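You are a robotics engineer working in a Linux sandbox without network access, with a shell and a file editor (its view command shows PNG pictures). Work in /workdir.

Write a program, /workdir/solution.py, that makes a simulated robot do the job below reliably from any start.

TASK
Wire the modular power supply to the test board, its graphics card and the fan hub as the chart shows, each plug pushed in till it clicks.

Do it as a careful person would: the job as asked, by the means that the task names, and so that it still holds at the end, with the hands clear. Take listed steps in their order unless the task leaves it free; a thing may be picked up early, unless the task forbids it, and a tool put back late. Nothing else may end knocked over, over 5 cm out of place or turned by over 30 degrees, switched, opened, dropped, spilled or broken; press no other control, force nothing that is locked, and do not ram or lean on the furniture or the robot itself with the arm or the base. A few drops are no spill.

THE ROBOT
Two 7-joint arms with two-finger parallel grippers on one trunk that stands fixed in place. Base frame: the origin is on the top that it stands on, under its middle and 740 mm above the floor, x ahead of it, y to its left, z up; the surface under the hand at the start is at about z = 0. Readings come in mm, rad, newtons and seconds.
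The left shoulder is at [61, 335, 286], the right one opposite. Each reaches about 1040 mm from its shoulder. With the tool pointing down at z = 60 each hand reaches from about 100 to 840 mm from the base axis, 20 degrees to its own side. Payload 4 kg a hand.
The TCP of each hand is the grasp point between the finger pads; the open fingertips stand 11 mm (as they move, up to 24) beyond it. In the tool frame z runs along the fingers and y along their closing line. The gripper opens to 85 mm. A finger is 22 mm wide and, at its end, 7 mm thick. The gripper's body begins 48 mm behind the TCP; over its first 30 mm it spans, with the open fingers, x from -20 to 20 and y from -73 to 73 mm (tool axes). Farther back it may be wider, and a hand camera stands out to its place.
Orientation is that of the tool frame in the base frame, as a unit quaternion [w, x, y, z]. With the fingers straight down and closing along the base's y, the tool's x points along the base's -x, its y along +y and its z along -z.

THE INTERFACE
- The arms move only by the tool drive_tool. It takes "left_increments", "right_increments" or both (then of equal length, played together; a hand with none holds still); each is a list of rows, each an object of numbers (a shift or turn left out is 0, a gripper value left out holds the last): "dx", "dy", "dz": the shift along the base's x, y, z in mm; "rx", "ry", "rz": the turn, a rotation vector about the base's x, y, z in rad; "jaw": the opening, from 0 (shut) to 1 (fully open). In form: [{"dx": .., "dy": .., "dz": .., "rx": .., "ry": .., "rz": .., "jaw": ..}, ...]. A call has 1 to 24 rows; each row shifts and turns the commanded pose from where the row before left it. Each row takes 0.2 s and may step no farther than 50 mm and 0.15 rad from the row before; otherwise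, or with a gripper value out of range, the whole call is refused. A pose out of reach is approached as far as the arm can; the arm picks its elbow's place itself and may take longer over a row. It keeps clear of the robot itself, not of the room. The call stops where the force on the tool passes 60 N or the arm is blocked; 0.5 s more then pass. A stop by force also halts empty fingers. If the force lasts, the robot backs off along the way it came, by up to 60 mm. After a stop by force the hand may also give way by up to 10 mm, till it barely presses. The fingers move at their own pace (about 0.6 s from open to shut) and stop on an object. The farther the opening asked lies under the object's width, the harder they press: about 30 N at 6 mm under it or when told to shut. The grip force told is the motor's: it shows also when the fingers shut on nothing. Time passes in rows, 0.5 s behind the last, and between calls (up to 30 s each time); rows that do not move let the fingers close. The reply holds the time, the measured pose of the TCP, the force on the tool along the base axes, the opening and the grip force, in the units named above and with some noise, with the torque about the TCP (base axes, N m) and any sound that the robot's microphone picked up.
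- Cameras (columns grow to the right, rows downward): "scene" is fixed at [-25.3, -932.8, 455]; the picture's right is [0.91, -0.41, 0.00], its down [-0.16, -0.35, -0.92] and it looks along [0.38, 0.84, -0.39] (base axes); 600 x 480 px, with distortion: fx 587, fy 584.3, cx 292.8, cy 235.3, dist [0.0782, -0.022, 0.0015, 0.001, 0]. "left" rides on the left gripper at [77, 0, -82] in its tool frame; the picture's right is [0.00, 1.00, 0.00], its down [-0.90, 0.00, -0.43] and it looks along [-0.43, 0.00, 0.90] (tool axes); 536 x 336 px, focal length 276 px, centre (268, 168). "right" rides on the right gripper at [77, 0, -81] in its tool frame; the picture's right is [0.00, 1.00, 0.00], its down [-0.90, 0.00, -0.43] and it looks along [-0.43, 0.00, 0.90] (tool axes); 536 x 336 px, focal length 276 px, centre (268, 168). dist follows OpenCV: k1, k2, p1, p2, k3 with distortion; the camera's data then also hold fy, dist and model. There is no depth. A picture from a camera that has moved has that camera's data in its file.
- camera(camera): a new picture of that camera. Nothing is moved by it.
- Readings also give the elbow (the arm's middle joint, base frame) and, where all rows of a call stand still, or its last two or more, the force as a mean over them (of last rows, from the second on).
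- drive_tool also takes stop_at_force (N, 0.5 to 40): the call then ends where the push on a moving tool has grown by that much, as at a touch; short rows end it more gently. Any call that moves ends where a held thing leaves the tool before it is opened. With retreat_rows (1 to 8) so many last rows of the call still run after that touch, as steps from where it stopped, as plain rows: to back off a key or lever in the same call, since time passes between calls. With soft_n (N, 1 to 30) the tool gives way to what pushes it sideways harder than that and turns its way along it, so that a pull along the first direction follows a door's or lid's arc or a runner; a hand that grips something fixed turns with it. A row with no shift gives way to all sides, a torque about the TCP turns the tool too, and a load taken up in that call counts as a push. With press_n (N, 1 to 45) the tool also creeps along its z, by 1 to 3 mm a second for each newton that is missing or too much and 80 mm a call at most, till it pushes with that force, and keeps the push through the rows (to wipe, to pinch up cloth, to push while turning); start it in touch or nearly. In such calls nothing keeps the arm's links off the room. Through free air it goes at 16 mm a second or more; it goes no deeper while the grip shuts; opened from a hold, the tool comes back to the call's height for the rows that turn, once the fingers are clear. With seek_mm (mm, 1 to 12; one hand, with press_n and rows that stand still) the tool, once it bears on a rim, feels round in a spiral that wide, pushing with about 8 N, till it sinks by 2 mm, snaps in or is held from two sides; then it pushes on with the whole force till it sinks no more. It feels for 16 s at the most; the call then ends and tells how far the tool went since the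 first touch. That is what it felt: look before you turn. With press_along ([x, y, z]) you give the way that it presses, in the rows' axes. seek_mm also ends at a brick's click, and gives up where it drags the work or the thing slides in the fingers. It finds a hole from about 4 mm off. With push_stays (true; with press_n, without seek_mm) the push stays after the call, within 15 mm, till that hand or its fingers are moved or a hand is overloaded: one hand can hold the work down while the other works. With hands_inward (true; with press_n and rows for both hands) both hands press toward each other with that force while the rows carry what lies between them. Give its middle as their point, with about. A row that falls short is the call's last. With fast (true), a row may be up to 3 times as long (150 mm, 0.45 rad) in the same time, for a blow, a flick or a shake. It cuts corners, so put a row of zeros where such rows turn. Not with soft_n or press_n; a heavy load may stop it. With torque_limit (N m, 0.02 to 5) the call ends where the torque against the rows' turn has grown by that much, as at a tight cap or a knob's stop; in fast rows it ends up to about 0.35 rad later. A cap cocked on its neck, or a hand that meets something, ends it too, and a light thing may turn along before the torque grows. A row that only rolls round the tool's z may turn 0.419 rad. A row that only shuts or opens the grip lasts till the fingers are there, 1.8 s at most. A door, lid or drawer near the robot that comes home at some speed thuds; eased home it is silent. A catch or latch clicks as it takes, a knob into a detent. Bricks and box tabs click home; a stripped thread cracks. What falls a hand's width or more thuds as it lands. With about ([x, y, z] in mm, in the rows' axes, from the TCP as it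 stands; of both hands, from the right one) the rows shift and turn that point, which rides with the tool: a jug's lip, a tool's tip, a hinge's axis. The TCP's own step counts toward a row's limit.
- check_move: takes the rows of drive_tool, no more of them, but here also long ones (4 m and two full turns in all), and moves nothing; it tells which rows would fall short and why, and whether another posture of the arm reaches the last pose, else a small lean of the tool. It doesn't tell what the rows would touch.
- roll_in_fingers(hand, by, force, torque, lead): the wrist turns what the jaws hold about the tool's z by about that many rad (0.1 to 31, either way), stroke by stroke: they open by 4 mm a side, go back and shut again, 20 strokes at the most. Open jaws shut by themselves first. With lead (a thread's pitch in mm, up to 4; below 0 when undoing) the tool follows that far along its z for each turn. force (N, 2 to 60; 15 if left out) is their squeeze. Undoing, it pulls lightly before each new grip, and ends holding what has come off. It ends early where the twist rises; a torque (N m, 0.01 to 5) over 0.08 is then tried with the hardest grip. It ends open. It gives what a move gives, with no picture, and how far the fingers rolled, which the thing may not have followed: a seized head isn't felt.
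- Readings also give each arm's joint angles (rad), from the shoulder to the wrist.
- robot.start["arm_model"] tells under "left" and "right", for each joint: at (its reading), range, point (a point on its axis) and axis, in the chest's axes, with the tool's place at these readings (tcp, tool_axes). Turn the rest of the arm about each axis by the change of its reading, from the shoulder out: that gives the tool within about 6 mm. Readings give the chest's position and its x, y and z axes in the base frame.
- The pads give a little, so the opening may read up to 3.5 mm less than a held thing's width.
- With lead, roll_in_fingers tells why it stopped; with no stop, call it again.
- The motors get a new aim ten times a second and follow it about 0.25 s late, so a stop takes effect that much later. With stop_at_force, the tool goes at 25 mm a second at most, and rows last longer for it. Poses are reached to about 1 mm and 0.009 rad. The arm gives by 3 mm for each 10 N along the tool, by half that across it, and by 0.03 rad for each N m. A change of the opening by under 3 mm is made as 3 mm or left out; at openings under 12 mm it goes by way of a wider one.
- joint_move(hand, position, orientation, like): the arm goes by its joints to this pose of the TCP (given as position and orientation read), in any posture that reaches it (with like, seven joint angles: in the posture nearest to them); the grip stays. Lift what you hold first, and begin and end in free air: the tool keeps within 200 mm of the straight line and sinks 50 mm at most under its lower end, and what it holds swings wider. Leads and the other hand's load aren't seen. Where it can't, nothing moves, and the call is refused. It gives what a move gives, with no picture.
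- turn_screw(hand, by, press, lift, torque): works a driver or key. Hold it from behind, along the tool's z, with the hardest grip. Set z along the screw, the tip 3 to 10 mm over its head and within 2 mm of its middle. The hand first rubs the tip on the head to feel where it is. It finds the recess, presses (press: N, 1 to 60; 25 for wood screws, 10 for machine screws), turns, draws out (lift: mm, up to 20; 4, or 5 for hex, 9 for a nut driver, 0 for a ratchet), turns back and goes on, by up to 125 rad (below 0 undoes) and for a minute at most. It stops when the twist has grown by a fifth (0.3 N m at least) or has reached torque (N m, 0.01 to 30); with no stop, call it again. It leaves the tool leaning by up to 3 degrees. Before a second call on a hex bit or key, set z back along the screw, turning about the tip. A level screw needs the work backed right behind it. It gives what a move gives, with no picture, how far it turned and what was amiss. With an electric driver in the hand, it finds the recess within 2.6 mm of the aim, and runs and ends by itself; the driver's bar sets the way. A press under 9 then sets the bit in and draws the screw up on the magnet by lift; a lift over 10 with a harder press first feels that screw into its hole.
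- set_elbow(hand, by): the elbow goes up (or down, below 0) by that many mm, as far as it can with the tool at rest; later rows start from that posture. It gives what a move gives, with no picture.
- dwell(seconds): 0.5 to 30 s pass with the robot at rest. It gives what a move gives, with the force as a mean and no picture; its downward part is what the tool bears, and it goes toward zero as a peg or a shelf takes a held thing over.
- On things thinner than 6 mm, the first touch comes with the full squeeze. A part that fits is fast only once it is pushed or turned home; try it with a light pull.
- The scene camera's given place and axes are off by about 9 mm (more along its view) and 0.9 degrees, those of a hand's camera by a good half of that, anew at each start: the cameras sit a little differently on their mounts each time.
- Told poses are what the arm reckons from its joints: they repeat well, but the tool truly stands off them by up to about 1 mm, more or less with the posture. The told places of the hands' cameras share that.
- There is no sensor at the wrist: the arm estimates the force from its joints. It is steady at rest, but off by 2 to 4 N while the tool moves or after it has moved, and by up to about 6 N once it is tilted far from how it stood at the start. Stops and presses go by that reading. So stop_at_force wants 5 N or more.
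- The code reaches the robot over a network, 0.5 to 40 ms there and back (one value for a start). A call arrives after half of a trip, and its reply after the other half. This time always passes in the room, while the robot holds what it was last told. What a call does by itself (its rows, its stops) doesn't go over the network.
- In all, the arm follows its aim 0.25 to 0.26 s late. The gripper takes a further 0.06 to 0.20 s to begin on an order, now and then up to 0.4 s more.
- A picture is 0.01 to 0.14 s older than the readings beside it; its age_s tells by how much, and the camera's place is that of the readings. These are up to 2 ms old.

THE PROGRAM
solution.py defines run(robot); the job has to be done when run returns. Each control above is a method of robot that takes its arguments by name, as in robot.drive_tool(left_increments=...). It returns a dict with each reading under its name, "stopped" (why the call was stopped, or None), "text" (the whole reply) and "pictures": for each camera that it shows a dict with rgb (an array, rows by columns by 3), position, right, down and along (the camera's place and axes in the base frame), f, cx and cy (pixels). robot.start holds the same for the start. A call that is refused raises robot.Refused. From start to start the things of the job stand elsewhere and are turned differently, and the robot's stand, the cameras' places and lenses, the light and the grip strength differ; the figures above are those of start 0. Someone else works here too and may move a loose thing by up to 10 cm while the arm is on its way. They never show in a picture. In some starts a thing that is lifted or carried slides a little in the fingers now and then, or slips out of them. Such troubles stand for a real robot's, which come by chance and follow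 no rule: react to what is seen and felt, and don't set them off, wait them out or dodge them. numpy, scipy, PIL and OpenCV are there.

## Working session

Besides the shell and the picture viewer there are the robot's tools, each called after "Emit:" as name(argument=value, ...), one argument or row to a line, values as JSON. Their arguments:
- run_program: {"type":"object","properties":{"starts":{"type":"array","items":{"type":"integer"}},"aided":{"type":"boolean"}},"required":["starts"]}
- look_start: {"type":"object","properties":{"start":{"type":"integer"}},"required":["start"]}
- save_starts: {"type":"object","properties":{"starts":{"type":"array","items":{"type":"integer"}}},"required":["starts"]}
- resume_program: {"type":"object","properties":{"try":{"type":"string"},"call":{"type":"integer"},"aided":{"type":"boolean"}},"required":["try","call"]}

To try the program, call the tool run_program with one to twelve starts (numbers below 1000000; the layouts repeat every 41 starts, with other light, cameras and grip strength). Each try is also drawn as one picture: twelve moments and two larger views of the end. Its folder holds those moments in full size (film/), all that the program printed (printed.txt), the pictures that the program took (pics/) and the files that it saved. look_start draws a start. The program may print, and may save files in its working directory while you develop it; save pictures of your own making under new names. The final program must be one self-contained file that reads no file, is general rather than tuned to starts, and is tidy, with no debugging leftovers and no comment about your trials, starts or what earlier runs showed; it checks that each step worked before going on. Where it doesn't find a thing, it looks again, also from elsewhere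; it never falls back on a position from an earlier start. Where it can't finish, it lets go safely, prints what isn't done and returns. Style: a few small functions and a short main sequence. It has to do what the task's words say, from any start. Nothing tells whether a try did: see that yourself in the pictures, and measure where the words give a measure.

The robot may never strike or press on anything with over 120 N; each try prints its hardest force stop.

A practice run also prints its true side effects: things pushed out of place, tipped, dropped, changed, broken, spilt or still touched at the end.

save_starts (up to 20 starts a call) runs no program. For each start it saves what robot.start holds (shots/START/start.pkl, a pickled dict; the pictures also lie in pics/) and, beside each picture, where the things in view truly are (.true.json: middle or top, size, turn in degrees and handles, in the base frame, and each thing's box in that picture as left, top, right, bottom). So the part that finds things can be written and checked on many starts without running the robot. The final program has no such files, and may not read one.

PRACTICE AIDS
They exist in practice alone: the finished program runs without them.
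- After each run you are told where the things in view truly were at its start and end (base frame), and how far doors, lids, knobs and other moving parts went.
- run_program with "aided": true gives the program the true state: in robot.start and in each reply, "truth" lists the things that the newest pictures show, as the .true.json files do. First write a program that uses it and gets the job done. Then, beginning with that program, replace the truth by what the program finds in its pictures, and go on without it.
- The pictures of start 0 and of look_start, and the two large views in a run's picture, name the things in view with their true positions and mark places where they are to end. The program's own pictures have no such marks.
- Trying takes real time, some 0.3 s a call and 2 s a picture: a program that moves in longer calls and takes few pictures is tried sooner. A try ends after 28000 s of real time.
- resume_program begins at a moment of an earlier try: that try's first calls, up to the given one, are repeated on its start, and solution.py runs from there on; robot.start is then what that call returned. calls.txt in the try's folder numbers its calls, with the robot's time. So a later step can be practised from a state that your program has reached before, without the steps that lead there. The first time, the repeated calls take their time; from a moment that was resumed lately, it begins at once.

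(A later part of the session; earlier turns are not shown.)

```bash
cd /workdir && cat p3_vision.py p4_things.py p5_cell.py
```

```text
# ---------------------------------------------------------------- seeing

# Log ratios red/green and blue/green and log brightness, each against the mat: means, then spreads.
COLOURS = {'black': ([0.3, -0.1, -1.1], [0.13, 0.08, 0.35]), 'blue': ([-0.08, 0.43, -0.8], [0.16, 0.12, 0.4]),
           'white': ([0.3, -0.16, 0.0], [0.09, 0.06, 0.33]), 'red': ([1.35, -0.1, -1.1], [0.3, 0.13, 0.45]),
           'yellow': ([0.55, -0.8, -0.2], [0.15, 0.25, 0.45]), 'green': ([-0.05, -0.5, -0.4], [0.15, 0.13, 0.35]),
           'mat': ([0, 0, -0.2], [0.05, 0.04, 0.4]), 'wire': None, 'any': ([0, 0, 0], [9, 9, 9])}


def box(colour, x, y, z):
    return Record(colour=colour, low=np.array([min(x), min(y), min(z)], float), high=np.array([max(x), max(y), max(z)], float))


def ray_hits(origin, ways, part):
    """How many times its own length each ray goes till it enters a box; infinite where it misses."""
    ways = 1 / (ways + np.float32(1e-9))
    a, b = (part.low - origin).astype('f') * ways, (part.high - origin).astype('f') * ways
    near, far = np.minimum(a, b), np.maximum(a, b)
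    near, far = np.maximum(np.maximum(near[..., 0], near[..., 1]), near[..., 2]), np.minimum(np.minimum(far[..., 0], far[..., 1]), far[..., 2])
    return np.where((near < far) & (near > 0), near, np.inf)


class Shape:
    """A thing made of boxes, sampled along the rims of its faces and all over them, as far as `reach` from its origin."""

    def __init__(self, parts, step, reach=np.inf):
        self.parts, self.colours = parts, sorted({part.colour for part in parts})
        rows = []
        for part, (k, i, j), side in itertools.product(parts, ((0, 1, 2), (1, 2, 0), (2, 0, 1)), (0, 1)):
            size, e = part.high - part.low, np.eye(3)
            corner, normal = part.low + side * size * e[k], (2 * side - 1) * e[k]
            spread = lambda axis, gap: (np.arange(n := int(np.ceil(size[axis] / gap))) + 0.5)[:, None] / n * size * e[axis]
            tail = lambda along, area: [*along, *normal, area, self.colours.index(part.colour)]
            for a, b in ((i, j), (j, i)):
                line = spread(a, step)
                rows += [[*(corner + p + end * size * e[b]), *tail(size * e[a] / len(line), 0)] for p in line for end in (0, 1)]
            if part.colour != 'any':
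                grid = (spread(i, 1.3 * step)[:, None] + spread(j, 1.3 * step)).reshape(-1, 3)
                rows += [[*(corner + p), *tail([0, 0, 0], size[i] * size[j] / len(grid))] for p in grid]
        rows = np.array(rows, 'f')
        rows = rows[norm(rows[:, :3], axis=1) < reach]
        rows = rows[np.all([box_gap(rows[:, :3] + 0.1 * rows[:, 6:9], part.low, part.high) > -0.01 for part in parts], 0)]
        self.points, self.along, self.normals, self.areas, self.layers = rows[:, :3], rows[:, 3:6], rows[:, 6:9], rows[:, 9], rows[:, 10]
        self.middle = self.points.mean(0)

    def facing(self, eyes):
        """How squarely each sample is seen from each eye; zero where it is turned away or hidden."""
        ways = (self.points - eyes[:, None]).astype('f')
        clear = np.all([ray_hits(eyes[:, None], ways, part) > 0.999 for part in self.parts], 0)
        return np.maximum(-(unit(ways) * self.normals).sum(-1), 0) * clear


class View:
    """A picture, ready for shapes to be held against it. `known` lists the poses and boxes of what else is in it."""

    def __init__(self, picture, camera, tint, known=()):
        self.picture, self.camera, self.tint, self.maps = picture, camera, tint, (None,)
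        self.focus, self.centre = picture['f'], (picture['cx'], picture['cy'])
        image = cv2.GaussianBlur(picture['rgb'].astype('f'), (0, 0), 0.7)
        self.tones = tones(image) - np.r_[tint, 0].astype('f')
        mat = norm(self.tones[..., :2], axis=-1) < 0.1
        self.tones[..., 2] -= np.median(self.tones[..., 2][mat]) if mat.mean() > 0.04 else np.percentile(self.tones[..., 2], 75)
        dx, dy = cv2.Scharr(image, -1, 1, 0) / 32, cv2.Scharr(image, -1, 0, 1) / 32
        edges = np.dstack([(dy * dy - dx * dx).mean(2), -2 * (dx * dy).mean(2)])
        self.edges = edges / (cv2.dilate(norm(edges, axis=2), np.ones((5, 5))) + (1 + 0.015 * image.mean(2)) ** 2)[..., None]
        v, u = np.mgrid[0.5:mat.shape[0]:2, 0.5:mat.shape[1]:2]
        rays = np.dstack([(u - self.centre[0]) / self.focus, (v - self.centre[1]) / self.focus, np.ones_like(u)]) @ camera[:3, :3].T
        depth, behind = np.full(u.shape, 1e4, 'f'), np.full(u.shape, -1, np.int8)
        for T, parts in known:
            eye, ways = apply(inv(T), camera[:3, 3]), (rays @ T[:3, :3]).astype('f')
            for part in parts:
                hits = ray_hits(eye, ways, part)
                behind[hits < depth] = list(COLOURS).index(part.colour)
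                depth = np.minimum(depth, hits)
        self.depth, self.behind = (grid.repeat(2, 0).repeat(2, 1) for grid in (depth, behind))

    def among(self, known, correction=pose()):
        return View(self.picture, correction @ self.camera, self.tint, known)

    def likeness(self, colour):
        mean, spread = np.array(COLOURS[colour], 'f')
        return np.tanh(2 - (self.tones - mean) ** 2 @ spread ** -2 / 3)

    def evidence(self, colour):
        """From -1 to 1, how much each pixel speaks for a new thing of that colour. A known thing that may look so explains it away."""
        if colour == 'wire':
            return -self.likeness('mat') * (self.behind < 0)
        if isinstance(colour, tuple):
            return np.max([self.likeness(strand) for strand in colour], 0)
        explained = np.isin(self.behind, [list(COLOURS).index(name) for name in (colour, 'any')])
        return np.minimum(self.likeness(colour), 1 - explained).astype('f')

    def glance(self, colour, points, blur):
        """The evidence for a colour around points, and which of them are in sight."""
        x, y, z = apply(inv(self.camera), points).T
        u, v = (np.round(k / np.maximum(z, 1) * self.focus + centre).astype(int) for k, centre in zip((x, y), self.centre))
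        inside = (u >= 0) & (u < self.depth.shape[1]) & (v >= 0) & (v < self.depth.shape[0]) & (z > 1)
        seen = self.layers([colour], round(blur * self.focus / np.median(z[inside]) if inside.any() else 0, 1))[v * inside, u * inside]
        return seen[:, 2], inside & (z < seen[:, 3] + 3)

    def layers(self, colours, blur):
        """Blurred maps of edges, colour and depth, one under the other for the colours."""
        if self.maps[0] != (colours, blur):
            soft = lambda image: cv2.GaussianBlur(image, (0, 0), blur) if blur else image
            edges = soft(self.edges) * np.float32(np.hypot(1, blur))
            self.maps = (colours, blur), np.vstack([np.dstack([edges, soft(self.evidence(colour)), self.depth]) for colour in colours])
        return self.maps[1]

    def score(self, shape, poses, blur):
        """How well the shape matches at groups of near poses (groups, n, 4, 4): by edges, by colour, and the most these could be."""
        local = (inv(self.camera) @ poses).astype('f')
        facing = shape.facing(inv(local[:, 0])[:, :3, 3])
        used = facing.any(0) | (np.arange(len(shape.areas)) == 0)
        facing, areas, layers = facing[:, None, used], shape.areas[used], shape.layers[used]
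        x, y, z = np.moveaxis(local[..., :3, :3] @ shape.points[used].T + local[..., :3, 3:], 2, 0)
        tx, ty, tz = np.moveaxis(local[..., :3, :3] @ shape.along[used].T, 2, 0)
        far = np.median(z)
        z = np.maximum(z, 1)
        x, y = x / z, y / z
        tx, ty = tx - x * tz, ty - y * tz
        u, v = x * self.focus + self.centre[0], y * self.focus + self.centre[1]
        height, width = self.depth.shape
        pixels = round(2 * blur * self.focus / max(far, 60)) / 2
        maps = self.layers(shape.colours, pixels)
        seen = cv2.remap(maps, u.reshape(-1, len(areas)), (v + layers * height).reshape(-1, len(areas)), cv2.INTER_LINEAR).reshape(*u.shape, 4)
        shown = (u > 0) & (u < width - 1) & (v > 0) & (v < height - 1) & (z < seen[..., 3] + 3)
        length = np.sqrt(tx * tx + ty * ty) + np.float32(1e-6)
        rims, faces = shown * np.minimum(5 * facing, 1), shown * facing * areas
        return np.stack([(rims * (seen[..., 0] * (tx * tx - ty * ty) + seen[..., 1] * 2 * tx * ty) / length).sum(-1), (faces * seen[..., 2]).sum(-1),
                         (rims * length).sum(-1), faces.sum(-1)])


def told(picture):
    return pose(picture['position'], np.stack([picture[k] for k in ('right', 'down', 'along')], 1))


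def tones(image):
    red, green, blue = np.moveaxis(np.log(image + np.float32(6)), -1, 0)
    return np.dstack([red - green, blue - green, green])


def mat_tint(rgb):
    """The commonest colour in a picture of the mat."""
    ratios = tones(cv2.blur(rgb.astype('f'), (5, 5)))[..., :2].reshape(-1, 2)[::7]
    ratios = ratios[ratios[:, 1] - ratios[:, 0] > np.median(ratios[:, 1] - ratios[:, 0])]
    return np.median(ratios, 0)


def nudge(steps, pivot):
    """Poses that shift by steps[..., :3] and turn by steps[..., 3:] degrees about a pivot."""
    axes = Rot.from_rotvec(steps[..., 3:].reshape(-1, 3), degrees=True).as_matrix().reshape(*steps.shape[:-1], 3, 3)
    return pose(steps[..., :3] + pivot - axes @ pivot, axes)


def fit(shape, views, seeds, spread, blurs, penalty=lambda poses: 0, most=16, keep=1):
    """Climbs from seed poses to those where the shape matches best, by ever smaller random steps, one round for each blur."""
    seeds, spread = np.reshape(seeds, (-1, 4, 4)), np.array(spread, float)
    worth = lambda poses, blur: np.tensordot([1, 0.15, 0, 0], sum(view.score(shape, poses, blur) for view in views), 1) - penalty(poses)
    counts = np.geomspace(min(len(seeds), most), min(keep, len(seeds)), len(blurs)).round().astype(int)
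    for blur, count in zip(blurs, counts):
        if count < len(seeds):
            seeds = seeds[np.argsort(-worth(seeds[:, None], blur)[:, 0])[:count]]
        steps = random.normal(size=(count, int(np.clip(400 / count, 12, 60)), 6)) * spread * (blur + 0.15)
        steps = np.concatenate([0 * steps[:, :1], steps, -steps], 1)
        ranks = np.argsort(np.argsort(-worth(seeds[:, None] @ nudge(steps, shape.middle), blur)))
        weights = 0.6 ** (ranks * 25 / steps.shape[1])
        seeds = seeds @ nudge((weights[..., None] * steps).sum(1) / weights.sum(1)[:, None], shape.middle)
    worths = worth(seeds[:, None], 0)[:, 0]
    return seeds[np.argsort(-worths)], np.sort(worths)[::-1]


def fading(first, rounds):
    return np.geomspace(first + 0.1, 0.1, rounds) - 0.1


def straying(expected, spread):
    """A penalty on poses for lying off an expected one, whose doubt is `spread` (mm and degrees along its axes)."""
    def penalty(poses):
        off = inv(expected) @ poses
        spin = Rot.from_matrix(off[..., :3, :3].reshape(-1, 3, 3)).as_rotvec(degrees=True).reshape(*off.shape[:-2], 3)
        return ((np.concatenate([off[..., :3, 3], spin], -1) / spread) ** 2).sum(-1)
    return penalty


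# ---------------------------------------------------------------- the things of the job

WIDTH = {'black': 52.4, 'blue': 22.6, 'white': 18.8, 'red': 14.6}
LEAD = {'black': 335, 'blue': 335, 'white': 430, 'red': 430}
WIRE = {'black': 12, 'blue': 6, 'white': 8, 'red': 7}
STRANDS = {'black': ('red', 'yellow'), 'blue': ('blue',), 'white': ('yellow',), 'red': ('red',)}
NOSE = {'black': 3.9, 'blue': 2.2, 'white': 3.9, 'red': 3.9}


def span(half):
    return -half, half


def pads(width):
    return [box('any', span(11), side * (width / 2 + np.array(layer)), (tip(width) - 37.2, tip(width)))
            for side in (-1, 1) for layer in ((0.15, 1.6), (1.6, 6.75))]


def hand_parts(width):
    links = [box('any', span(x), (side * width / 2, side * (width / 2 + y)), (-60, tip(width) - z))
             for side in (-1, 1) for x, y, z in ((8, 15, 8), (14, 24, 37))]
    return pads(width) + links + [box('any', span(14), span(73), (-80, -32)), box('any', span(40), span(45), (-300, -75))]


def plug_parts(colour):
    half = WIDTH[colour] / 2
    pins = [y + np.array(span(1.7)) for y in (-7.7, -2.6, 2.6, 7.7)] if colour == 'blue' else [span(half - 1.35)]
    return [box(colour, (-13.2, 0), span(half), span(5)), box(colour, (-13.6, 7), span(2.9), (7.4, 8.6)), box('wire', (-34, -13.2), span(2), span(2)),
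            *[box(colour, (0, 9.8), y, span(NOSE[colour] - 0.15)) for y in pins]]


def socket_parts(colour):
    half, high = WIDTH[colour] / 2 + 0.5, NOSE[colour] + 1.8
    return [box(colour, (0, 13), span(half), span(high)), box('any', (-0.05, 0), span(half - 1.5), span(high - 1.5)),
            box('yellow', (1.5, 4.1), span(3.1), (high, high + 1.4))]


def carried(T, parts):
    """Boxes moved by a pose that turns by right angles only."""
    return [box(part.colour, *apply(T, [part.low, part.high]).T) for part in parts]


def upright(x, y, z, lug):
    return pose([x, y, z], turn('ZY', lug, 90))


# Each fixture with its place on the bench, as seen from the power supply; its largest parts come first.
FIXTURES = {
    'power supply': Record(
        place=pose([0, 0, 0]),
        sockets={'black': pose([-83.3, 35.3, 30]), 'blue': pose([-83.3, -40.8, 30]), 'white': pose([-83.3, 35.3, 63.8]), 'red': pose([-83.3, -40.8, 63.8])},
        parts=[box('black', span(70), span(74.5), (0, 85))]),
    'test board': Record(
        place=pose([-151, 215.5, 0]),
        sockets={'black': upright(36, -76.3, 32.5, -90), 'white': upright(101, 44.5, 32.5, 0), 'red': upright(-59.5, -60.6, 116.5, 180)},
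        parts=[box('white', span(127.5), span(101.6), (0, 8)), box('black', span(114), span(88), (8, 19.5)), box('black', (-70, -53), (-80.5, 60), (26, 103.4)),
               box('any', (-34, 98), (-45.4, -41.6), (19.5, 51.5)), box('black', (-5, 65), (-28, 42), (19.5, 58.6)), box('any', (-53, -51), (-80.5, 95), (19.5, 104.6)),
               box('any', (-72, -52), (95, 96.5), (19.5, 105)), box('any', (-20, 60), (68, 96), (19.5, 50)), box('white', (85, 100), (72, 92), (19.5, 46))]),
    'fan hub': Record(
        place=pose([-241, 0, 0]),
        sockets={'blue': upright(6, 0, 26, 0)},
        parts=[box('black', span(21.2), span(35.2), (0, 12)), box('green', span(19), span(33), (12, 13)), box('white', span(11.5), span(57.5), (0, 2))]
        + [box('white', (-15.3, -10.9), (y - 5, y + 5), (13, 18.6)) for y in (-24, -8, 8, 24)]),
}
BENCH = [part for fixture in FIXTURES.values() for part in carried(fixture.place, fixture.parts[:3])]
for fixture in FIXTURES.values():
    fixture.parts += [part for colour, T in fixture.sockets.items() for part in carried(T, socket_parts(colour))]
BLACK_LOOP = [box('any', (-172, -142), (35, 70), (30, 60)), box('any', (-170, -138), (70, 180), (42, 90)), box('any', (-156, -108), (130, 180), (60, 124))]
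WALLS = [box('any', (230, 400), span(2000), (0, 2000)), box('any', span(2000), (730, 900), (0, 2000))]
CHART, CHART_LEAN = [box('any', (0, 100), span(235), (0, 305))], pose(axes=turn('y', 29))
CHART_FOOT = [box('white', (0, 14), span(210), (0, 0.5)), box('mat', (-14, 0), span(210), (0, 0.4))]
UNSEEN = [box('any', (120, 800), span(800), (0, 125)), box('any', (400, 800), (-150, 800), (0, 270)), box('any', (590, 800), span(800), (0, 2000)),
          box('any', span(800), (480, 800), (0, 2000))]


# ---------------------------------------------------------------- the work cell

UP = (0, 0, 1)
SURROUNDINGS = {(name, colour): Shape(carried(inv(T), fixture.parts), 2, 35 if name == 'test board' else 45)
                for name, fixture in FIXTURES.items() for colour, T in fixture.sockets.items()}


class Cell:
    """The robot and what it knows of the things around it."""

    def __init__(self, robot):
        self.robot, self.last, self.sounds = robot, robot.start, []
        self.things, self.seated, self.keep_out = {}, {}, [(pose(), UNSEEN)]
        self.left, self.right = self.arms = Arm(self, 'left'), Arm(self, 'right')

    def call(self, what, **arguments):
        try:
            self.last = getattr(self.robot, what)(**arguments)
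        except self.robot.Refused as reason:
            raise Trouble(f'a move was refused: {reason}')
        self.sounds.append(str(self.last.get('heard', '')))
        return self.last

    def heard(self, sound, since):
        return any(sound in sounds for sounds in self.sounds[since:])

    def known(self, arms=None, fixtures=True):
        """The poses and boxes of what the cameras are expected to show."""
        hands = [(arm.tool, hand_parts(arm.width)) for arm in arms or self.arms]
        return hands + [*self.seated.values()] + [*self.things.values()] * fixtures

    def clearance(self, points, table=True):
        """The distance from points to the table, the things on it and the robot's mast."""
        x, y, z = np.moveaxis(points, -1, 0)
        mast = np.stack([40 - 0.35 * (np.clip(z, 100, 700) - 100), 0 * y, np.minimum(z, 700)], -1)
        gaps = np.minimum(z if table else np.inf, norm(points - mast, axis=-1) - 45)
        for T, parts in [*self.things.values(), *self.seated.values(), *self.keep_out]:
            gaps = np.minimum(gaps, parts_gap(points @ inv(T)[:3, :3].T + inv(T)[:3, 3], parts))
        return gaps

    def hidden(self, point, eyes, arm):
        """From which eyes a known thing or the arm's hand covers the point."""
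        ways = (eyes - point).astype('f')
        return np.any([ray_hits(apply(inv(T), point), ways @ T[:3, :3], part) < 1 for T, parts in self.known([arm]) for part in parts], 0)

    def take_turn(self, point):
        """The arm on the side of a point, with the other one out of its way."""
        arm = self.left if point[1] > 0 else self.right
        arm.other.retire()
        return arm

    def socket(self, job):
        return self.things[job.fixture][0] @ FIXTURES[job.fixture].sockets[job.colour]


def parts_gap(points, parts):
    low, high = np.array([(part.low, part.high) for part in parts], 'f').transpose(1, 2, 0)
    out = [np.maximum(low[k] - points[..., k, None].astype('f'), points[..., k, None].astype('f') - high[k]) for k in range(3)]
    return (np.sqrt(sum(np.maximum(k, 0) ** 2 for k in out)) + np.minimum(np.maximum(np.maximum(out[0], out[1]), out[2]), 0)).min(-1)


def quality(shape, views, T):
    """The shares of a shape's edges and colours that the views bear out."""
    edges, colours, rims, faces = sum(view.score(shape, T[None, None], 0) for view in views).ravel()
    return edges / (rims + 20), colours / (faces + 20)


def calibrate(arm, targets):
    """Takes pictures from above, and finds from them the colour of the mat and, by the fingers, how the camera truly sits."""
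    shots = [(arm.look(np.array(target), 400, UP), arm.tool) for target in targets]
    arm.tint = np.median([mat_tint(view.picture['rgb']) for view, _ in shots], 0)
    seeds = nudge(random.normal(size=(400, 6)) * [4, 4, 6, 0, 0, 0], np.zeros(3))
    fingers, _ = fit(Shape(pads(arm.width), 2), [View(view.picture, arm.lens, arm.tint) for view, _ in shots], seeds,
                     [1, 1, 1, 0.2, 0.2, 0.2], fading(1.5, 24), straying(pose(), [6, 6, 6, 0.4, 0.4, 0.4]))
    arm.lens = inv(fingers[0]) @ arm.lens
    return [View(view.picture, tool @ arm.lens, arm.tint, [(tool, hand_parts(85))]) for view, tool in shots]


def survey(cell):
    """Finds the fixtures and the chart from above, and gives each arm a place to wait at."""
    views = [view for arm in cell.arms for view in calibrate(arm, [(300, 130 * arm.side, 0), (380, 220 * arm.side, 0), (300, 330 * arm.side, 0)])]
    shape, grid = Shape(BENCH, 20), np.mgrid[280:700:25, -400:150:25, 0:1].reshape(3, -1).T
    bench = fit(shape, views, pose(grid), [1, 1, 0, 0, 0, 0.3], fading(12, 12), most=4)[0][0]
    print('bench', six(bench), np.round(quality(shape, views, bench), 2))  # dbg
    if quality(shape, views, bench)[1] < 0.2:
        raise Trouble('the power supply and the test board were not found')
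    seeds = bench @ nudge(random.uniform(-1, 1, (1500, 6)) * [60, 70, 0, 0, 0, 12] + [0, 305, 0, 0, 0, 0], np.zeros(3))
    chart = fit(Shape(CHART_FOOT, 8), views, seeds, [1, 3, 0, 0, 0, 0.4], fading(6, 12), most=6)[0][0]
    cell.things = {name: (bench @ fixture.place, fixture.parts) for name, fixture in FIXTURES.items()}
    cell.things['chart'], cell.keep_out = (chart @ CHART_LEAN, CHART), [(bench, WALLS)]
    for arm in cell.arms:
        waits = [arm.plan([pose([260, y * arm.side, 340], turn('ZY', 0, 180))]) for y in (300, 350, 400)]
        arm.rest = min(waits, key=lambda wait: wait[0])[1][0]
        arm.retire()


def measure_fixture(cell, job):
    """Looks at the job's socket from close by and corrects the pose of its fixture. Returns the views."""
    socket, (T, parts) = cell.socket(job), cell.things[job.fixture]
    arm, shape = cell.take_turn(socket[:3, 3]), Shape(parts, 2 if job.fixture == 'fan hub' else 5)
    ways = unit(UP - 1.3 * socket[:3, 0]) + [(0, -0.35, 0), (0, 0.35, 0)] - 0.5 * socket[2, 0] * socket[:3, 2]
    shots = [(arm.look(socket[:3, 3], 170, way), cell.known(fixtures=False)) for way in ways]
    views = [view.among(rest) for view, rest in shots]
    seeds = T @ nudge(random.normal(size=(100, 6)) * [4, 4, 0, 0, 0, 0.5], np.zeros(3))
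    found = fit(shape, views, seeds, [1, 1, 0, 0, 0, 0.3], fading(2, 14), straying(T, [4, 4, 1, 1, 1, 0.4]), most=4)[0][0]
    print(' fixture', job.fixture, six(found), six(inv(T) @ found), np.round(quality(shape, views, found), 2))  # dbg
    cell.things[job.fixture] = found, parts
    return [view.among(rest + [*cell.things.values()]) for view, rest in shots]


def locate_socket(job, arm, view):
    """Where the job's socket appears to be in a view, in which the arm holds a plug before it."""
    socket = arm.cell.socket(job)
    view = view.among(arm.cell.known(fixtures=False) + [(arm.plug, plug_parts(job.colour))])
    seeds = socket @ pose(random.normal(size=(150, 3)) * 2)
    return fit(SURROUNDINGS[job.fixture, job.colour], [view], seeds, [1, 1, 1, 0, 0, 0], fading(1, 10), straying(socket, [1.5] * 6), most=3)[0][0]
```

```bash
cd /workdir && cat p6_plugs.py p7_plan.py
```

```text
# ---------------------------------------------------------------- finding plugs

PLUGS = {colour: Shape(plug_parts(colour), 2 if colour != 'black' else 2.5) for colour in WIDTH}
CORNERS = {colour: [p for part in plug_parts(colour) for p in itertools.product(*zip(part.low, part.high))] for colour in WIDTH}
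HEART = np.array([-3., 0, 1])


def spots(cell, colour, views, low, high, step):
    """The points between two corners at which the views agree best on a lump of a plug's colour."""
    points = np.mgrid[tuple(slice(a, b, step) for a, b in zip(low, high))].reshape(3, -1).T.astype(float)
    evidence, seen = np.array([view.glance(colour, points, 4.5) for view in views]).transpose(1, 0, 2)
    votes = ((evidence + 1) * seen).sum(0) / np.maximum(seen.sum(0), 2) - 0.004 * points[:, 2]
    best = np.argsort(-votes)[:3000]
    best = best[(votes[best] > 0.6) & (cell.clearance(points[best]) > 1)]
    found = []
    while len(best) and len(found) < 6:
        near = norm(points[best] - points[best[0]], axis=1) < 14 + WIDTH[colour] / 2
        top = best[near & (votes[best] > votes[best[0]] - 0.2)]
        found.append(points[top].mean(0))
        best = best[~near]
    return found


def fit_plug(colour, views, spot):
    """The pose of the plug at a spot, however it lies, and by how much that beats the plug turned over or round."""
    shape, n = PLUGS[colour], 1500
    axes = np.concatenate([Rot.random(n // 2, random).as_matrix(), turn('ZYX', *(random.normal(size=(3, n // 2)) * [[500], [10], [20]]))])
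    seeds = pose(spot + random.normal(size=(n, 3)) * 2, axes) @ pose(-HEART)
    sunk = lambda poses: 4 * np.minimum(apply(poses, CORNERS[colour])[..., 2].min(-1) + 0.5, 0) ** 2
    spread = [1, 1, 1, 4, 4, 2 + 30 / WIDTH[colour]]
    best = fit(shape, views, seeds, spread, fading(2.2, 10), sunk, most=40, keep=4)[0][0]
    flips = [nudge(np.array([0, 0, 0, roll, 0, 0.]), np.zeros(3)) @ pose([-3.5 * (end > 0), 0, 0], turn('z', end)) for roll in (0, 90, 180, 270) for end in (0, 180)]
    poses, worths = fit(shape, views, best @ flips, spread, fading(1.2, 14), sunk, keep=8)
    rivals = [worth for T, worth in zip(poses, worths) if norm(change(T, poses[0])[1]) > 0.6]
    return poses[0], 1 - max(rivals, default=0) / max(worths[0], 1)


def plugs_near(arm, colour, spot, most):
    """Looks closely at a spot and at the plugs around it. Returns their poses and the views."""
    views, aims, found = [], [], []
    for _ in range(3):
        aims.append(spot)
        views.append(arm.look(spot, 165, (-0.3, 0.3 * arm.side, 1)))
        views.append(arm.look(spot, 165, UP, views[-1:]))
        points = spots(arm.cell, colour, views, np.maximum(aims[0] - [90, 90, 40], [-1e3, -1e3, 4]), aims[0] + [90, 90, 30], 3)[:most + 1]
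        spot = next((point for point in points[:most] if norm(aims - point, axis=1).min() > 35), None)
        if spot is None:
            break
    for point in points:
        P, lead = fit_plug(colour, views, point)
        edges, colours = quality(PLUGS[colour], views, P)
        note('plug', colour, P, round(lead, 2), round(edges, 2), round(colours, 2))  # dbg
        if edges > 0.15 and colours > 0.5 and all(norm(change(P, other)[0]) > 12 for other in found):
            found.append(P)
            if len(found) == most:
                break
    return found, views


def find_plugs(cell, job):
    """Searches for the lead's loose plugs, where it is expected first and then over the whole table."""
    job.views = []
    for middle in (job.near, job.near + random.normal(size=3) * [60, 60, 0], (300, -330, 0), (300, 330, 0), (330, 0, 0)):
        arm = cell.take_turn(middle)
        job.views = job.views[-4:] + [arm.look(np.array(middle), 370, (0, 0.3 * side, 1)) for side in (arm.side, -arm.side)]
        for spot in spots(cell, job.colour, job.views, (90, -650, 6), (640, 650, 130), 5)[:2]:
            note('spot', job.colour, pose(spot))  # dbg
            with suppress(Trouble):
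                found, views = plugs_near(cell.take_turn(spot), job.colour, spot, 2 if job.anchor is None else 1)
                if found:
                    return found, views
    raise Trouble(f'no loose {job.colour} plug was found')


def refit(colour, views, P, doubt):
    """The pose of a plug that is expected at P, give or take `doubt`."""
    shape, doubt = PLUGS[colour], np.array(doubt, float)
    seeds = P @ nudge(random.normal(size=(1000, 6)) * doubt * np.linspace(0, 2, 1000)[:, None], HEART)
    found = fit(shape, views, seeds, np.minimum(doubt, [1, 1, 1, 4, 4, 3]), fading(max(1.2, doubt[2] / 4), 16), straying(P, doubt), most=12)[0][0]
    note('refit', colour, found, six(inv(P) @ found), np.round(quality(shape, views, found), 2))  # dbg
    return found


def trace(cell, colour, views, P):
    """Points 10 mm apart along a lead, from the back of its plug on."""
    bends, n = np.zeros((9, 3)), 800
    for spread in (0.15, 0.12, 0.08, 0.06, 0.04, 0.03):
        tried = bends + random.normal(size=(n, 9, 3)) * spread * random.random((n, 1, 1))
        points = apply(P, [-13., 0, 0]) + 10 * np.cumsum(unit(np.cumsum(tried, 1) - P[:3, 0]), 1)
        evidence, seen = np.array([view.glance(STRANDS[colour], points.reshape(-1, 3), 15 * spread + 1) for view in views]).transpose(1, 0, 2)
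        worth = ((evidence + 0.6) * seen).sum(0).reshape(n, 9) - 10 * (tried ** 2).sum(2) + 0.3 * np.minimum(cell.clearance(points) - 2, 0)
        bends = tried[(best := np.argsort(-worth.sum(1)))[:15]].mean(0)
    borne_out = (evidence * seen).sum(0).reshape(n, 9)[best[0]] > -1.1
    return points[best[0]][:np.argmin([*(borne_out[1:] | borne_out[:-1]), False]) + 1]


def plug_in_socket(job, views):
    """The pose of a plug that is seen in the job's socket, by the lead that comes out of it; else None."""
    near = straying(job.socket @ ahead(-4), [2.5, 0.7, 0.7, 1.5, 3, 1.5])
    penalty = lambda poses: near(poses) + 10 * np.maximum((inv(job.socket) @ poses)[..., 0, 3], 0) ** 2
    P = fit(PLUGS[job.colour], views, [job.socket @ ahead(x) for x in np.arange(-8, 0, 0.5)], [1, 0.7, 0.7, 1, 2, 1], fading(0.6, 8), penalty, most=4)[0][0]
    evidence, seen = np.array([view.glance(STRANDS[job.colour], apply(P, np.mgrid[-44:-28:2, -2:3:2, 0:1].reshape(3, -1).T), 1.5) for view in views]).transpose(1, 0, 2)
    sign = np.where(seen, evidence, -0.7).mean() + 2 * quality(PLUGS[job.colour], views, P)[0]
    print('  in socket?', round(float(sign), 2), six(inv(job.socket) @ P))  # dbg
    return P if sign > -0.2 else None


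# ---------------------------------------------------------------- choosing grips and ways

PLAY = 7
HALF_TURN = pose(axes=turn('z', 180))


def leaning(lean, roll=0):
    """A tool that points down at a plug's latch, leant towards its lead and rolled about it."""
    return pose(axes=turn('XYX', roll, -lean, 180))


def finger_points(width):
    """Points on the fingers, both shut on that width and open around it."""
    pad = [(x, y, z) for x in (-11, -5.5, 0, 5.5, 11) for y in (0.5, PLAY + 7) for z in (0, 7, 16, 27)]
    link = [(x * side, PLAY + y, z) for side in (-1, 1) for x, y, z in ((8, 15, 9), (8, 15, 22), (14, 22, 38), (14, 0, 38), (14, 24, 52))]
    return np.array([(x, side * (width / 2 + y), tip(width) - z) for x, y, z in pad + link for side in (-1, 1)])


def grip_table(colour, kind):
    """Tool poses in a plug's frame that hold it by its body or by its nose."""
    (rear, front), high, width = ((-13, 0), 5, WIDTH[colour]) if kind == 'body' else ((2, 9.5), NOSE[colour], WIDTH[colour] - 2.8)
    face = np.mgrid[rear + 0.25:front:0.5, 0:1, -high + 0.25:high:0.5].reshape(3, -1).T
    spared, stiff, table = np.mgrid[-28:2.1, 0:1, -high - 1:high + 1.1].reshape(3, -1).T, colour == 'black', []
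    for lean, aside, deep in itertools.product(range(-180, 180, 10), np.arange(-10.5, 11, 1.5), range(10)):
        G = ahead((rear + front) / 2) @ leaning(lean) @ pose([aside, 0, deep - tip(width)])
        under = lambda points, rim: ((np.abs((local := apply(inv(G), points))[:, 0]) < 11 - rim) & (local[:, 2] < tip(width) - rim)).sum() / 4
        area = under(face, 0.6)
        if area > 15 and (kind == 'body' or not under(spared, 0)):
            weak = (40 + 30 * stiff) / np.sqrt(area) + abs(aside) / 20 + 12 * stiff * max(0, 1 - abs(lean - 90) / 35)
            table.append(Record(pose=G, width=width, kind=kind, lean=lean, weak=weak))
    return table


GRIPS = {(colour, kind): grip_table(colour, kind) for colour in WIDTH for kind in ('body', 'nose')}


def lead_grips(colour, P, lead, k):
    """Grips on the k-th point of a lead, and the pose that its plug takes when the lead runs straight from there."""
    way, width = unit(lead[k - 1] - lead[k + 1]), WIRE[colour]
    side = unit(np.cross(UP, way))
    straight = pose(lead[k] + (23 + 10 * k) * way, Rot.align_vectors([way], [P[:3, 0]])[0].as_matrix() @ P[:3, :3])
    frame = inv(straight) @ pose(lead[k], np.c_[way, side, np.cross(way, side)])
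    return [Record(pose=frame @ leaning(lean, roll) @ pose([0, 0, deep - tip(width)]), width=width, kind='lead', lean=lean, weak=k + 16 / deep + abs(roll) / 20)
            for lean in range(-45, 46, 15) for roll in (-20, 0, 20) for deep in (2, 4, 7, 11)], straight


def grip_costs(cell, grips, P, margin=0.4):
    """How badly each grip points or crowds the things around a plug at P."""
    tools, costs = P @ np.array([grip.pose for grip in grips]), np.full(len(grips), float(BLOCKED))
    some = tools[:, 2, 2] < margin / 20 - 0.32
    gaps = cell.clearance(apply(tools[some], finger_points(grips[0].width))).min(1)
    costs[some] = crowding(gaps - margin, 4) / 3 + BLOCKED * (gaps < margin) + 3 * (1 + tools[some, 2, 2])
    return costs


def best_grips(cell, grips, *poses):
    """For each lean the grip that does best at all these poses of the plug, with the camera on either side."""
    costs, best = sum(grip_costs(cell, grips, P) for P in poses) + [grip.weak for grip in grips], {}
    for k in np.argsort(costs)[:(costs < BLOCKED).sum()]:
        best.setdefault(grips[k].lean, k)
    return [Record(**{**vars(grips[k]), 'pose': grips[k].pose @ side, 'cost': costs[k]}) for k in list(best.values())[:8] for side in (pose(), HALF_TURN)]


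def squared(P):
    """A plug's pose as level jaws would roll it, if they meet its sides."""
    roll = (np.degrees(np.arctan2(P[2, 1], P[2, 2])) + 90) % 180 - 90
    return P if abs(P[2, 0]) > 0.85 or abs(roll) > 40 else P @ pose(axes=turn('x', -roll))


def route(cell, start, goal):
    """Plug poses from a start to a goal, over the things and the leads between them."""
    for height in range(min(55 + 20 * len(cell.seated), 135), 220, 25):
        a, b = (raised(P, max(0, height - P[2, 3])) for P in (start, goal))
        if cell.clearance(np.linspace(a[:3, 3], b[:3, 3], 20)).min() > 45:
            break
    return np.array([P for P, after in ((a, start), (b, goal)) if P[2, 3] > after[2, 3] + 5] + [goal])


def approach(cell, P, socket):
    return np.array([P, *route(cell, P, socket @ ahead(-32)), socket])


def strain(job, poses):
    """A cost for plug poses that would pull at the lead's other end."""
    if job.anchor is None:
        return np.zeros(len(poses))
    return crowding(LEAD[job.colour] - 70 - norm(apply(poses, [-55., 0, 0]) - apply(job.anchor, [-55., 0, 0]), axis=-1), 80)


def hands_apart(first, second):
    """The gap between two hands with these grips on one plug."""
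    balls = [apply(grip.pose, HAND_BALLS[:, :3]) for grip in (first, second)]
    fingers = apply(inv(first.pose) @ second.pose, finger_points(second.width))
    return min((norm(balls[0][:, None] - balls[1], axis=-1) - HAND_BALLS[:, 3:] - HAND_BALLS[:, 3]).min() / 2,
               *(parts_gap(fingers, hand_parts(first.width + play)).min() for play in (0, 2 * PLAY)))


def take_costs(job, grip):
    """What it costs to take a plug that is held by this grip with each of the grips that suit the socket."""
    gaps = np.array([hands_apart(grip, take) for take in job.takes])
    return [take.cost for take in job.takes] + crowding(gaps - 1.5, 12 if grip.kind == 'lead' else 4) / 2 + BLOCKED * (gaps < 1.5)


def standoff(tool):
    """Where a hand waits before it takes a plug from the other one."""
    return tool @ pose([22, 0, -60])


def plan_direct(job, arm, grip, P, q):
    """The cost of taking the held plug from P straight into the socket."""
    cost = grip_costs(arm.cell, [grip], job.socket @ ahead(-3), -3)[0]
    if grip.kind != 'body' or cost >= BLOCKED:
        return BLOCKED
    return cost + arm.plan(between(*approach(arm.cell, P, job.socket) @ grip.pose), q, [arm.other.rest])[0]


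def plan_handover(job, giver, grip, P, q, tries=5):
    """The best place and grip for the other hand to take the plug over and bring it to the socket."""
    cell, taker, n = giver.cell, giver.other, 20000
    takes, best = take_costs(job, grip), Record(cost=BLOCKED)
    if grip.kind == 'body' or takes.min() >= BLOCKED:
        return best
    which = random.choice(np.flatnonzero(takes < BLOCKED), n)
    places = pose((P[:3, 3] + job.socket[:3, 3]) / 2 * [1, 1, 0] + random.uniform([-160, -200, 90], [100, 200, 210], (n, 3)),
                  turn('ZYX', *random.uniform([0, -45, 0], [360, 100, 360], (n, 3)).T))
    gives, tools = places @ grip.pose, places @ np.array([take.pose for take in job.takes])[which]
    costs = (takes[which] + 2 * (angle(places, P) + angle(places, job.socket)) + strain(job, places)
             + sum(norm(places[:, :3, 3] - T[:3, 3], axis=1) for T in (P, job.socket)) / 100
             + 8 * (np.maximum(gives[:, 2, 2] + 0.7, 0) + np.maximum(tools[:, 2, 2] + 0.7, 0) + np.abs(tools[:, 2, 1]) / 2) + 6 * (tools[:, 2, 0] < 0))
    few = np.argsort(costs)[:600]
    costs[few] += crowding(cell.clearance(places[few, :3, 3]) - 45, 50)
    for k in few[np.argsort(costs[few] + giver.roughly(gives[few]) + taker.roughly(standoff(tools[few])))[:tries]]:
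        cost, chain = giver.plan(between(P @ grip.pose, *route(cell, P, places[k]) @ grip.pose), q, [taker.rest])
        if costs[k] + cost < best.cost:
            path = [standoff(tools[k]), tools[k]] + between(*approach(cell, places[k], job.socket) @ job.takes[which[k]].pose)
            more, postures = taker.plan(path, None, [chain[-1], chain[-1], giver.rest])
            if costs[k] + cost + more < best.cost:
                best = Record(cost=costs[k] + cost + more, place=places[k], tool=tools[k], posture=postures[0])
    return best


def clutter(views, points):
    """The share of points that something loose lies on."""
    evidence, seen = np.array([view.glance('wire', points.reshape(-1, 3), 0) for view in views]).transpose(1, 0, 2)
    return np.clip(np.where(seen, evidence, 0.3).min(0), 0, 1).reshape(points.shape[:-1]).mean(-1)


def holds(cell, job, plug, views):
    """The ways to hold a plug: what the grip is for, the plug's pose once it is held, and the grips."""
    for P in [squared(plug)] + [plug] * int(angle(plug, squared(plug)) > 0.1):
        yield 'socket', P, best_grips(cell, GRIPS[job.colour, 'body'], P, job.socket)
        yield 'handover', P, best_grips(cell, GRIPS[job.colour, 'nose'], P)
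        yield 'table', P, best_grips(cell, GRIPS[job.colour, 'body'], P)[:6]
    lead = trace(cell, job.colour, views, plug)
    for k in range(1, min(len(lead) - 1, 7)):
        grips, P = lead_grips(job.colour, plug, lead, k)
        yield 'lead', P, best_grips(cell, grips, P)[:8]


def pick_options(cell, job, plug, views):
    """The grips on a plug that either arm can reach, with their costs."""
    for use, P, grips in holds(cell, job, plug, views):
        for grip, arm in itertools.product(grips, cell.arms):
            tool, onward = P @ grip.pose, job.socket if use == 'socket' else raised(P, 80)
            if arm.roughly(tool[None])[0] < BLOCKED:
                effort, chain = arm.plan([tool @ back(60), tool] + between(tool, onward @ grip.pose), None, [arm.other.rest])
                landing = [(x, side * (grip.width / 2 + y), tip(grip.width)) for x in (-10, -5, 0, 5, 10) for y in (4, 9, 14) for side in (-1, 1)]
                cost = (grip.cost + 40 * clutter(views, apply(tool, landing)) + norm(change(plug, job.socket)[0]) / 8 + 25 * angle(P, plug)
                        + sum(4 + 10 * (way == (arm.name, grip.lean)) for kind, way in job.tried if kind == grip.kind))
                if effort < BLOCKED:
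                    yield Record(use=use, cost=cost, effort=effort, arm=arm, grip=grip, plug=plug, held=P, postures=chain)


def plan_pick(cell, job, plugs, views):
    """Which plug to take, with which hand, grip and posture."""
    options, best = [option for plug in plugs for option in pick_options(cell, job, plug, views)], Record(total=np.inf)
    stiff = 40 * (job.colour == 'black')
    for (use, extra), arm in itertools.product((('socket', 0), ('handover', stiff), ('lead', 10 + stiff), ('table', 60)), cell.arms):
        for option in sorted((option for option in options if option.use == use and option.arm is arm), key=lambda option: option.cost + option.effort)[:5]:
            if option.cost + extra + 15 * (use in ('handover', 'lead')) < best.total:
                start = (job, arm, option.grip, option.held, option.postures[1])
                onward = 0 if use == 'table' else plan_direct(*start) if use == 'socket' else plan_handover(*start).cost
                option.total = option.cost + option.effort / 2 + extra + onward
                print('  option', use, arm.name, option.grip.lean, option.grip.pose[:3, 0].round(1), round(option.grip.pose[0, 3]), round(option.cost, 1), round(option.effort, 1), round(option.total, 1))  # dbg
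                best = min(best, option, key=lambda option: option.total)
    if not options:
        raise Trouble(f'no hand can get at the {job.colour} plug')
    return best


def plan_lay_down(job, arm):
    """Tool poses that bring the held plug to a free place on the table, where it is easy to take again."""
    cell, P, n = arm.cell, arm.plug, 20000
    places = pose(P[:3, 3] * [1, 1, 0] + random.uniform(-300, 300, (n, 3)) * [1, 1, 0], turn('ZYX', *random.uniform([0, -20, 0], [360, 50, 360], (n, 3)).T))
    places[:, 2, 3] += 6 - apply(places, np.r_[CORNERS[job.colour], apply(arm.grip.pose, finger_points(arm.grip.width))])[..., 2].min(1)
    costs = (2 * angle(places, P) + norm(places[:, :3, 3] - job.home, axis=1) / 30 + strain(job, places) + 8 * np.abs(places[:, 2, 0]) + 6 * (1 - places[:, 2, 2])
             + 10 * np.maximum((places @ arm.grip.pose)[:, 2, 2] + 0.7, 0))
    places, costs = places[np.argsort(costs)[:400]], np.sort(costs)[:400]
    around = places[:, None, :3, 3] * [1, 1, 0] + np.mgrid[-45:46:15, -45:46:15, 3:4].reshape(3, -1).T
    again = np.min([hand.roughly(places @ take.pose) + take.cost + 2 * angle(places, job.socket) for hand in cell.arms for take in job.takes], 0)
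    costs += (40 * clutter(job.views, around) + arm.roughly(raised(places @ arm.grip.pose, 40)) + np.minimum(again, 30)
              + 4 * crowding(cell.clearance(places[:, :3, 3], table=False) - 30, 70))
    ways = [np.array([*route(cell, P, raised(places[k], 15)), places[k]]) @ arm.grip.pose for k in np.argsort(costs)[:15]]
    efforts = [arm.plan(between(arm.tool, *way), arm.joints)[0] for way in ways]
    return ways[np.argmin(np.sort(costs)[:15] + efforts)]
```

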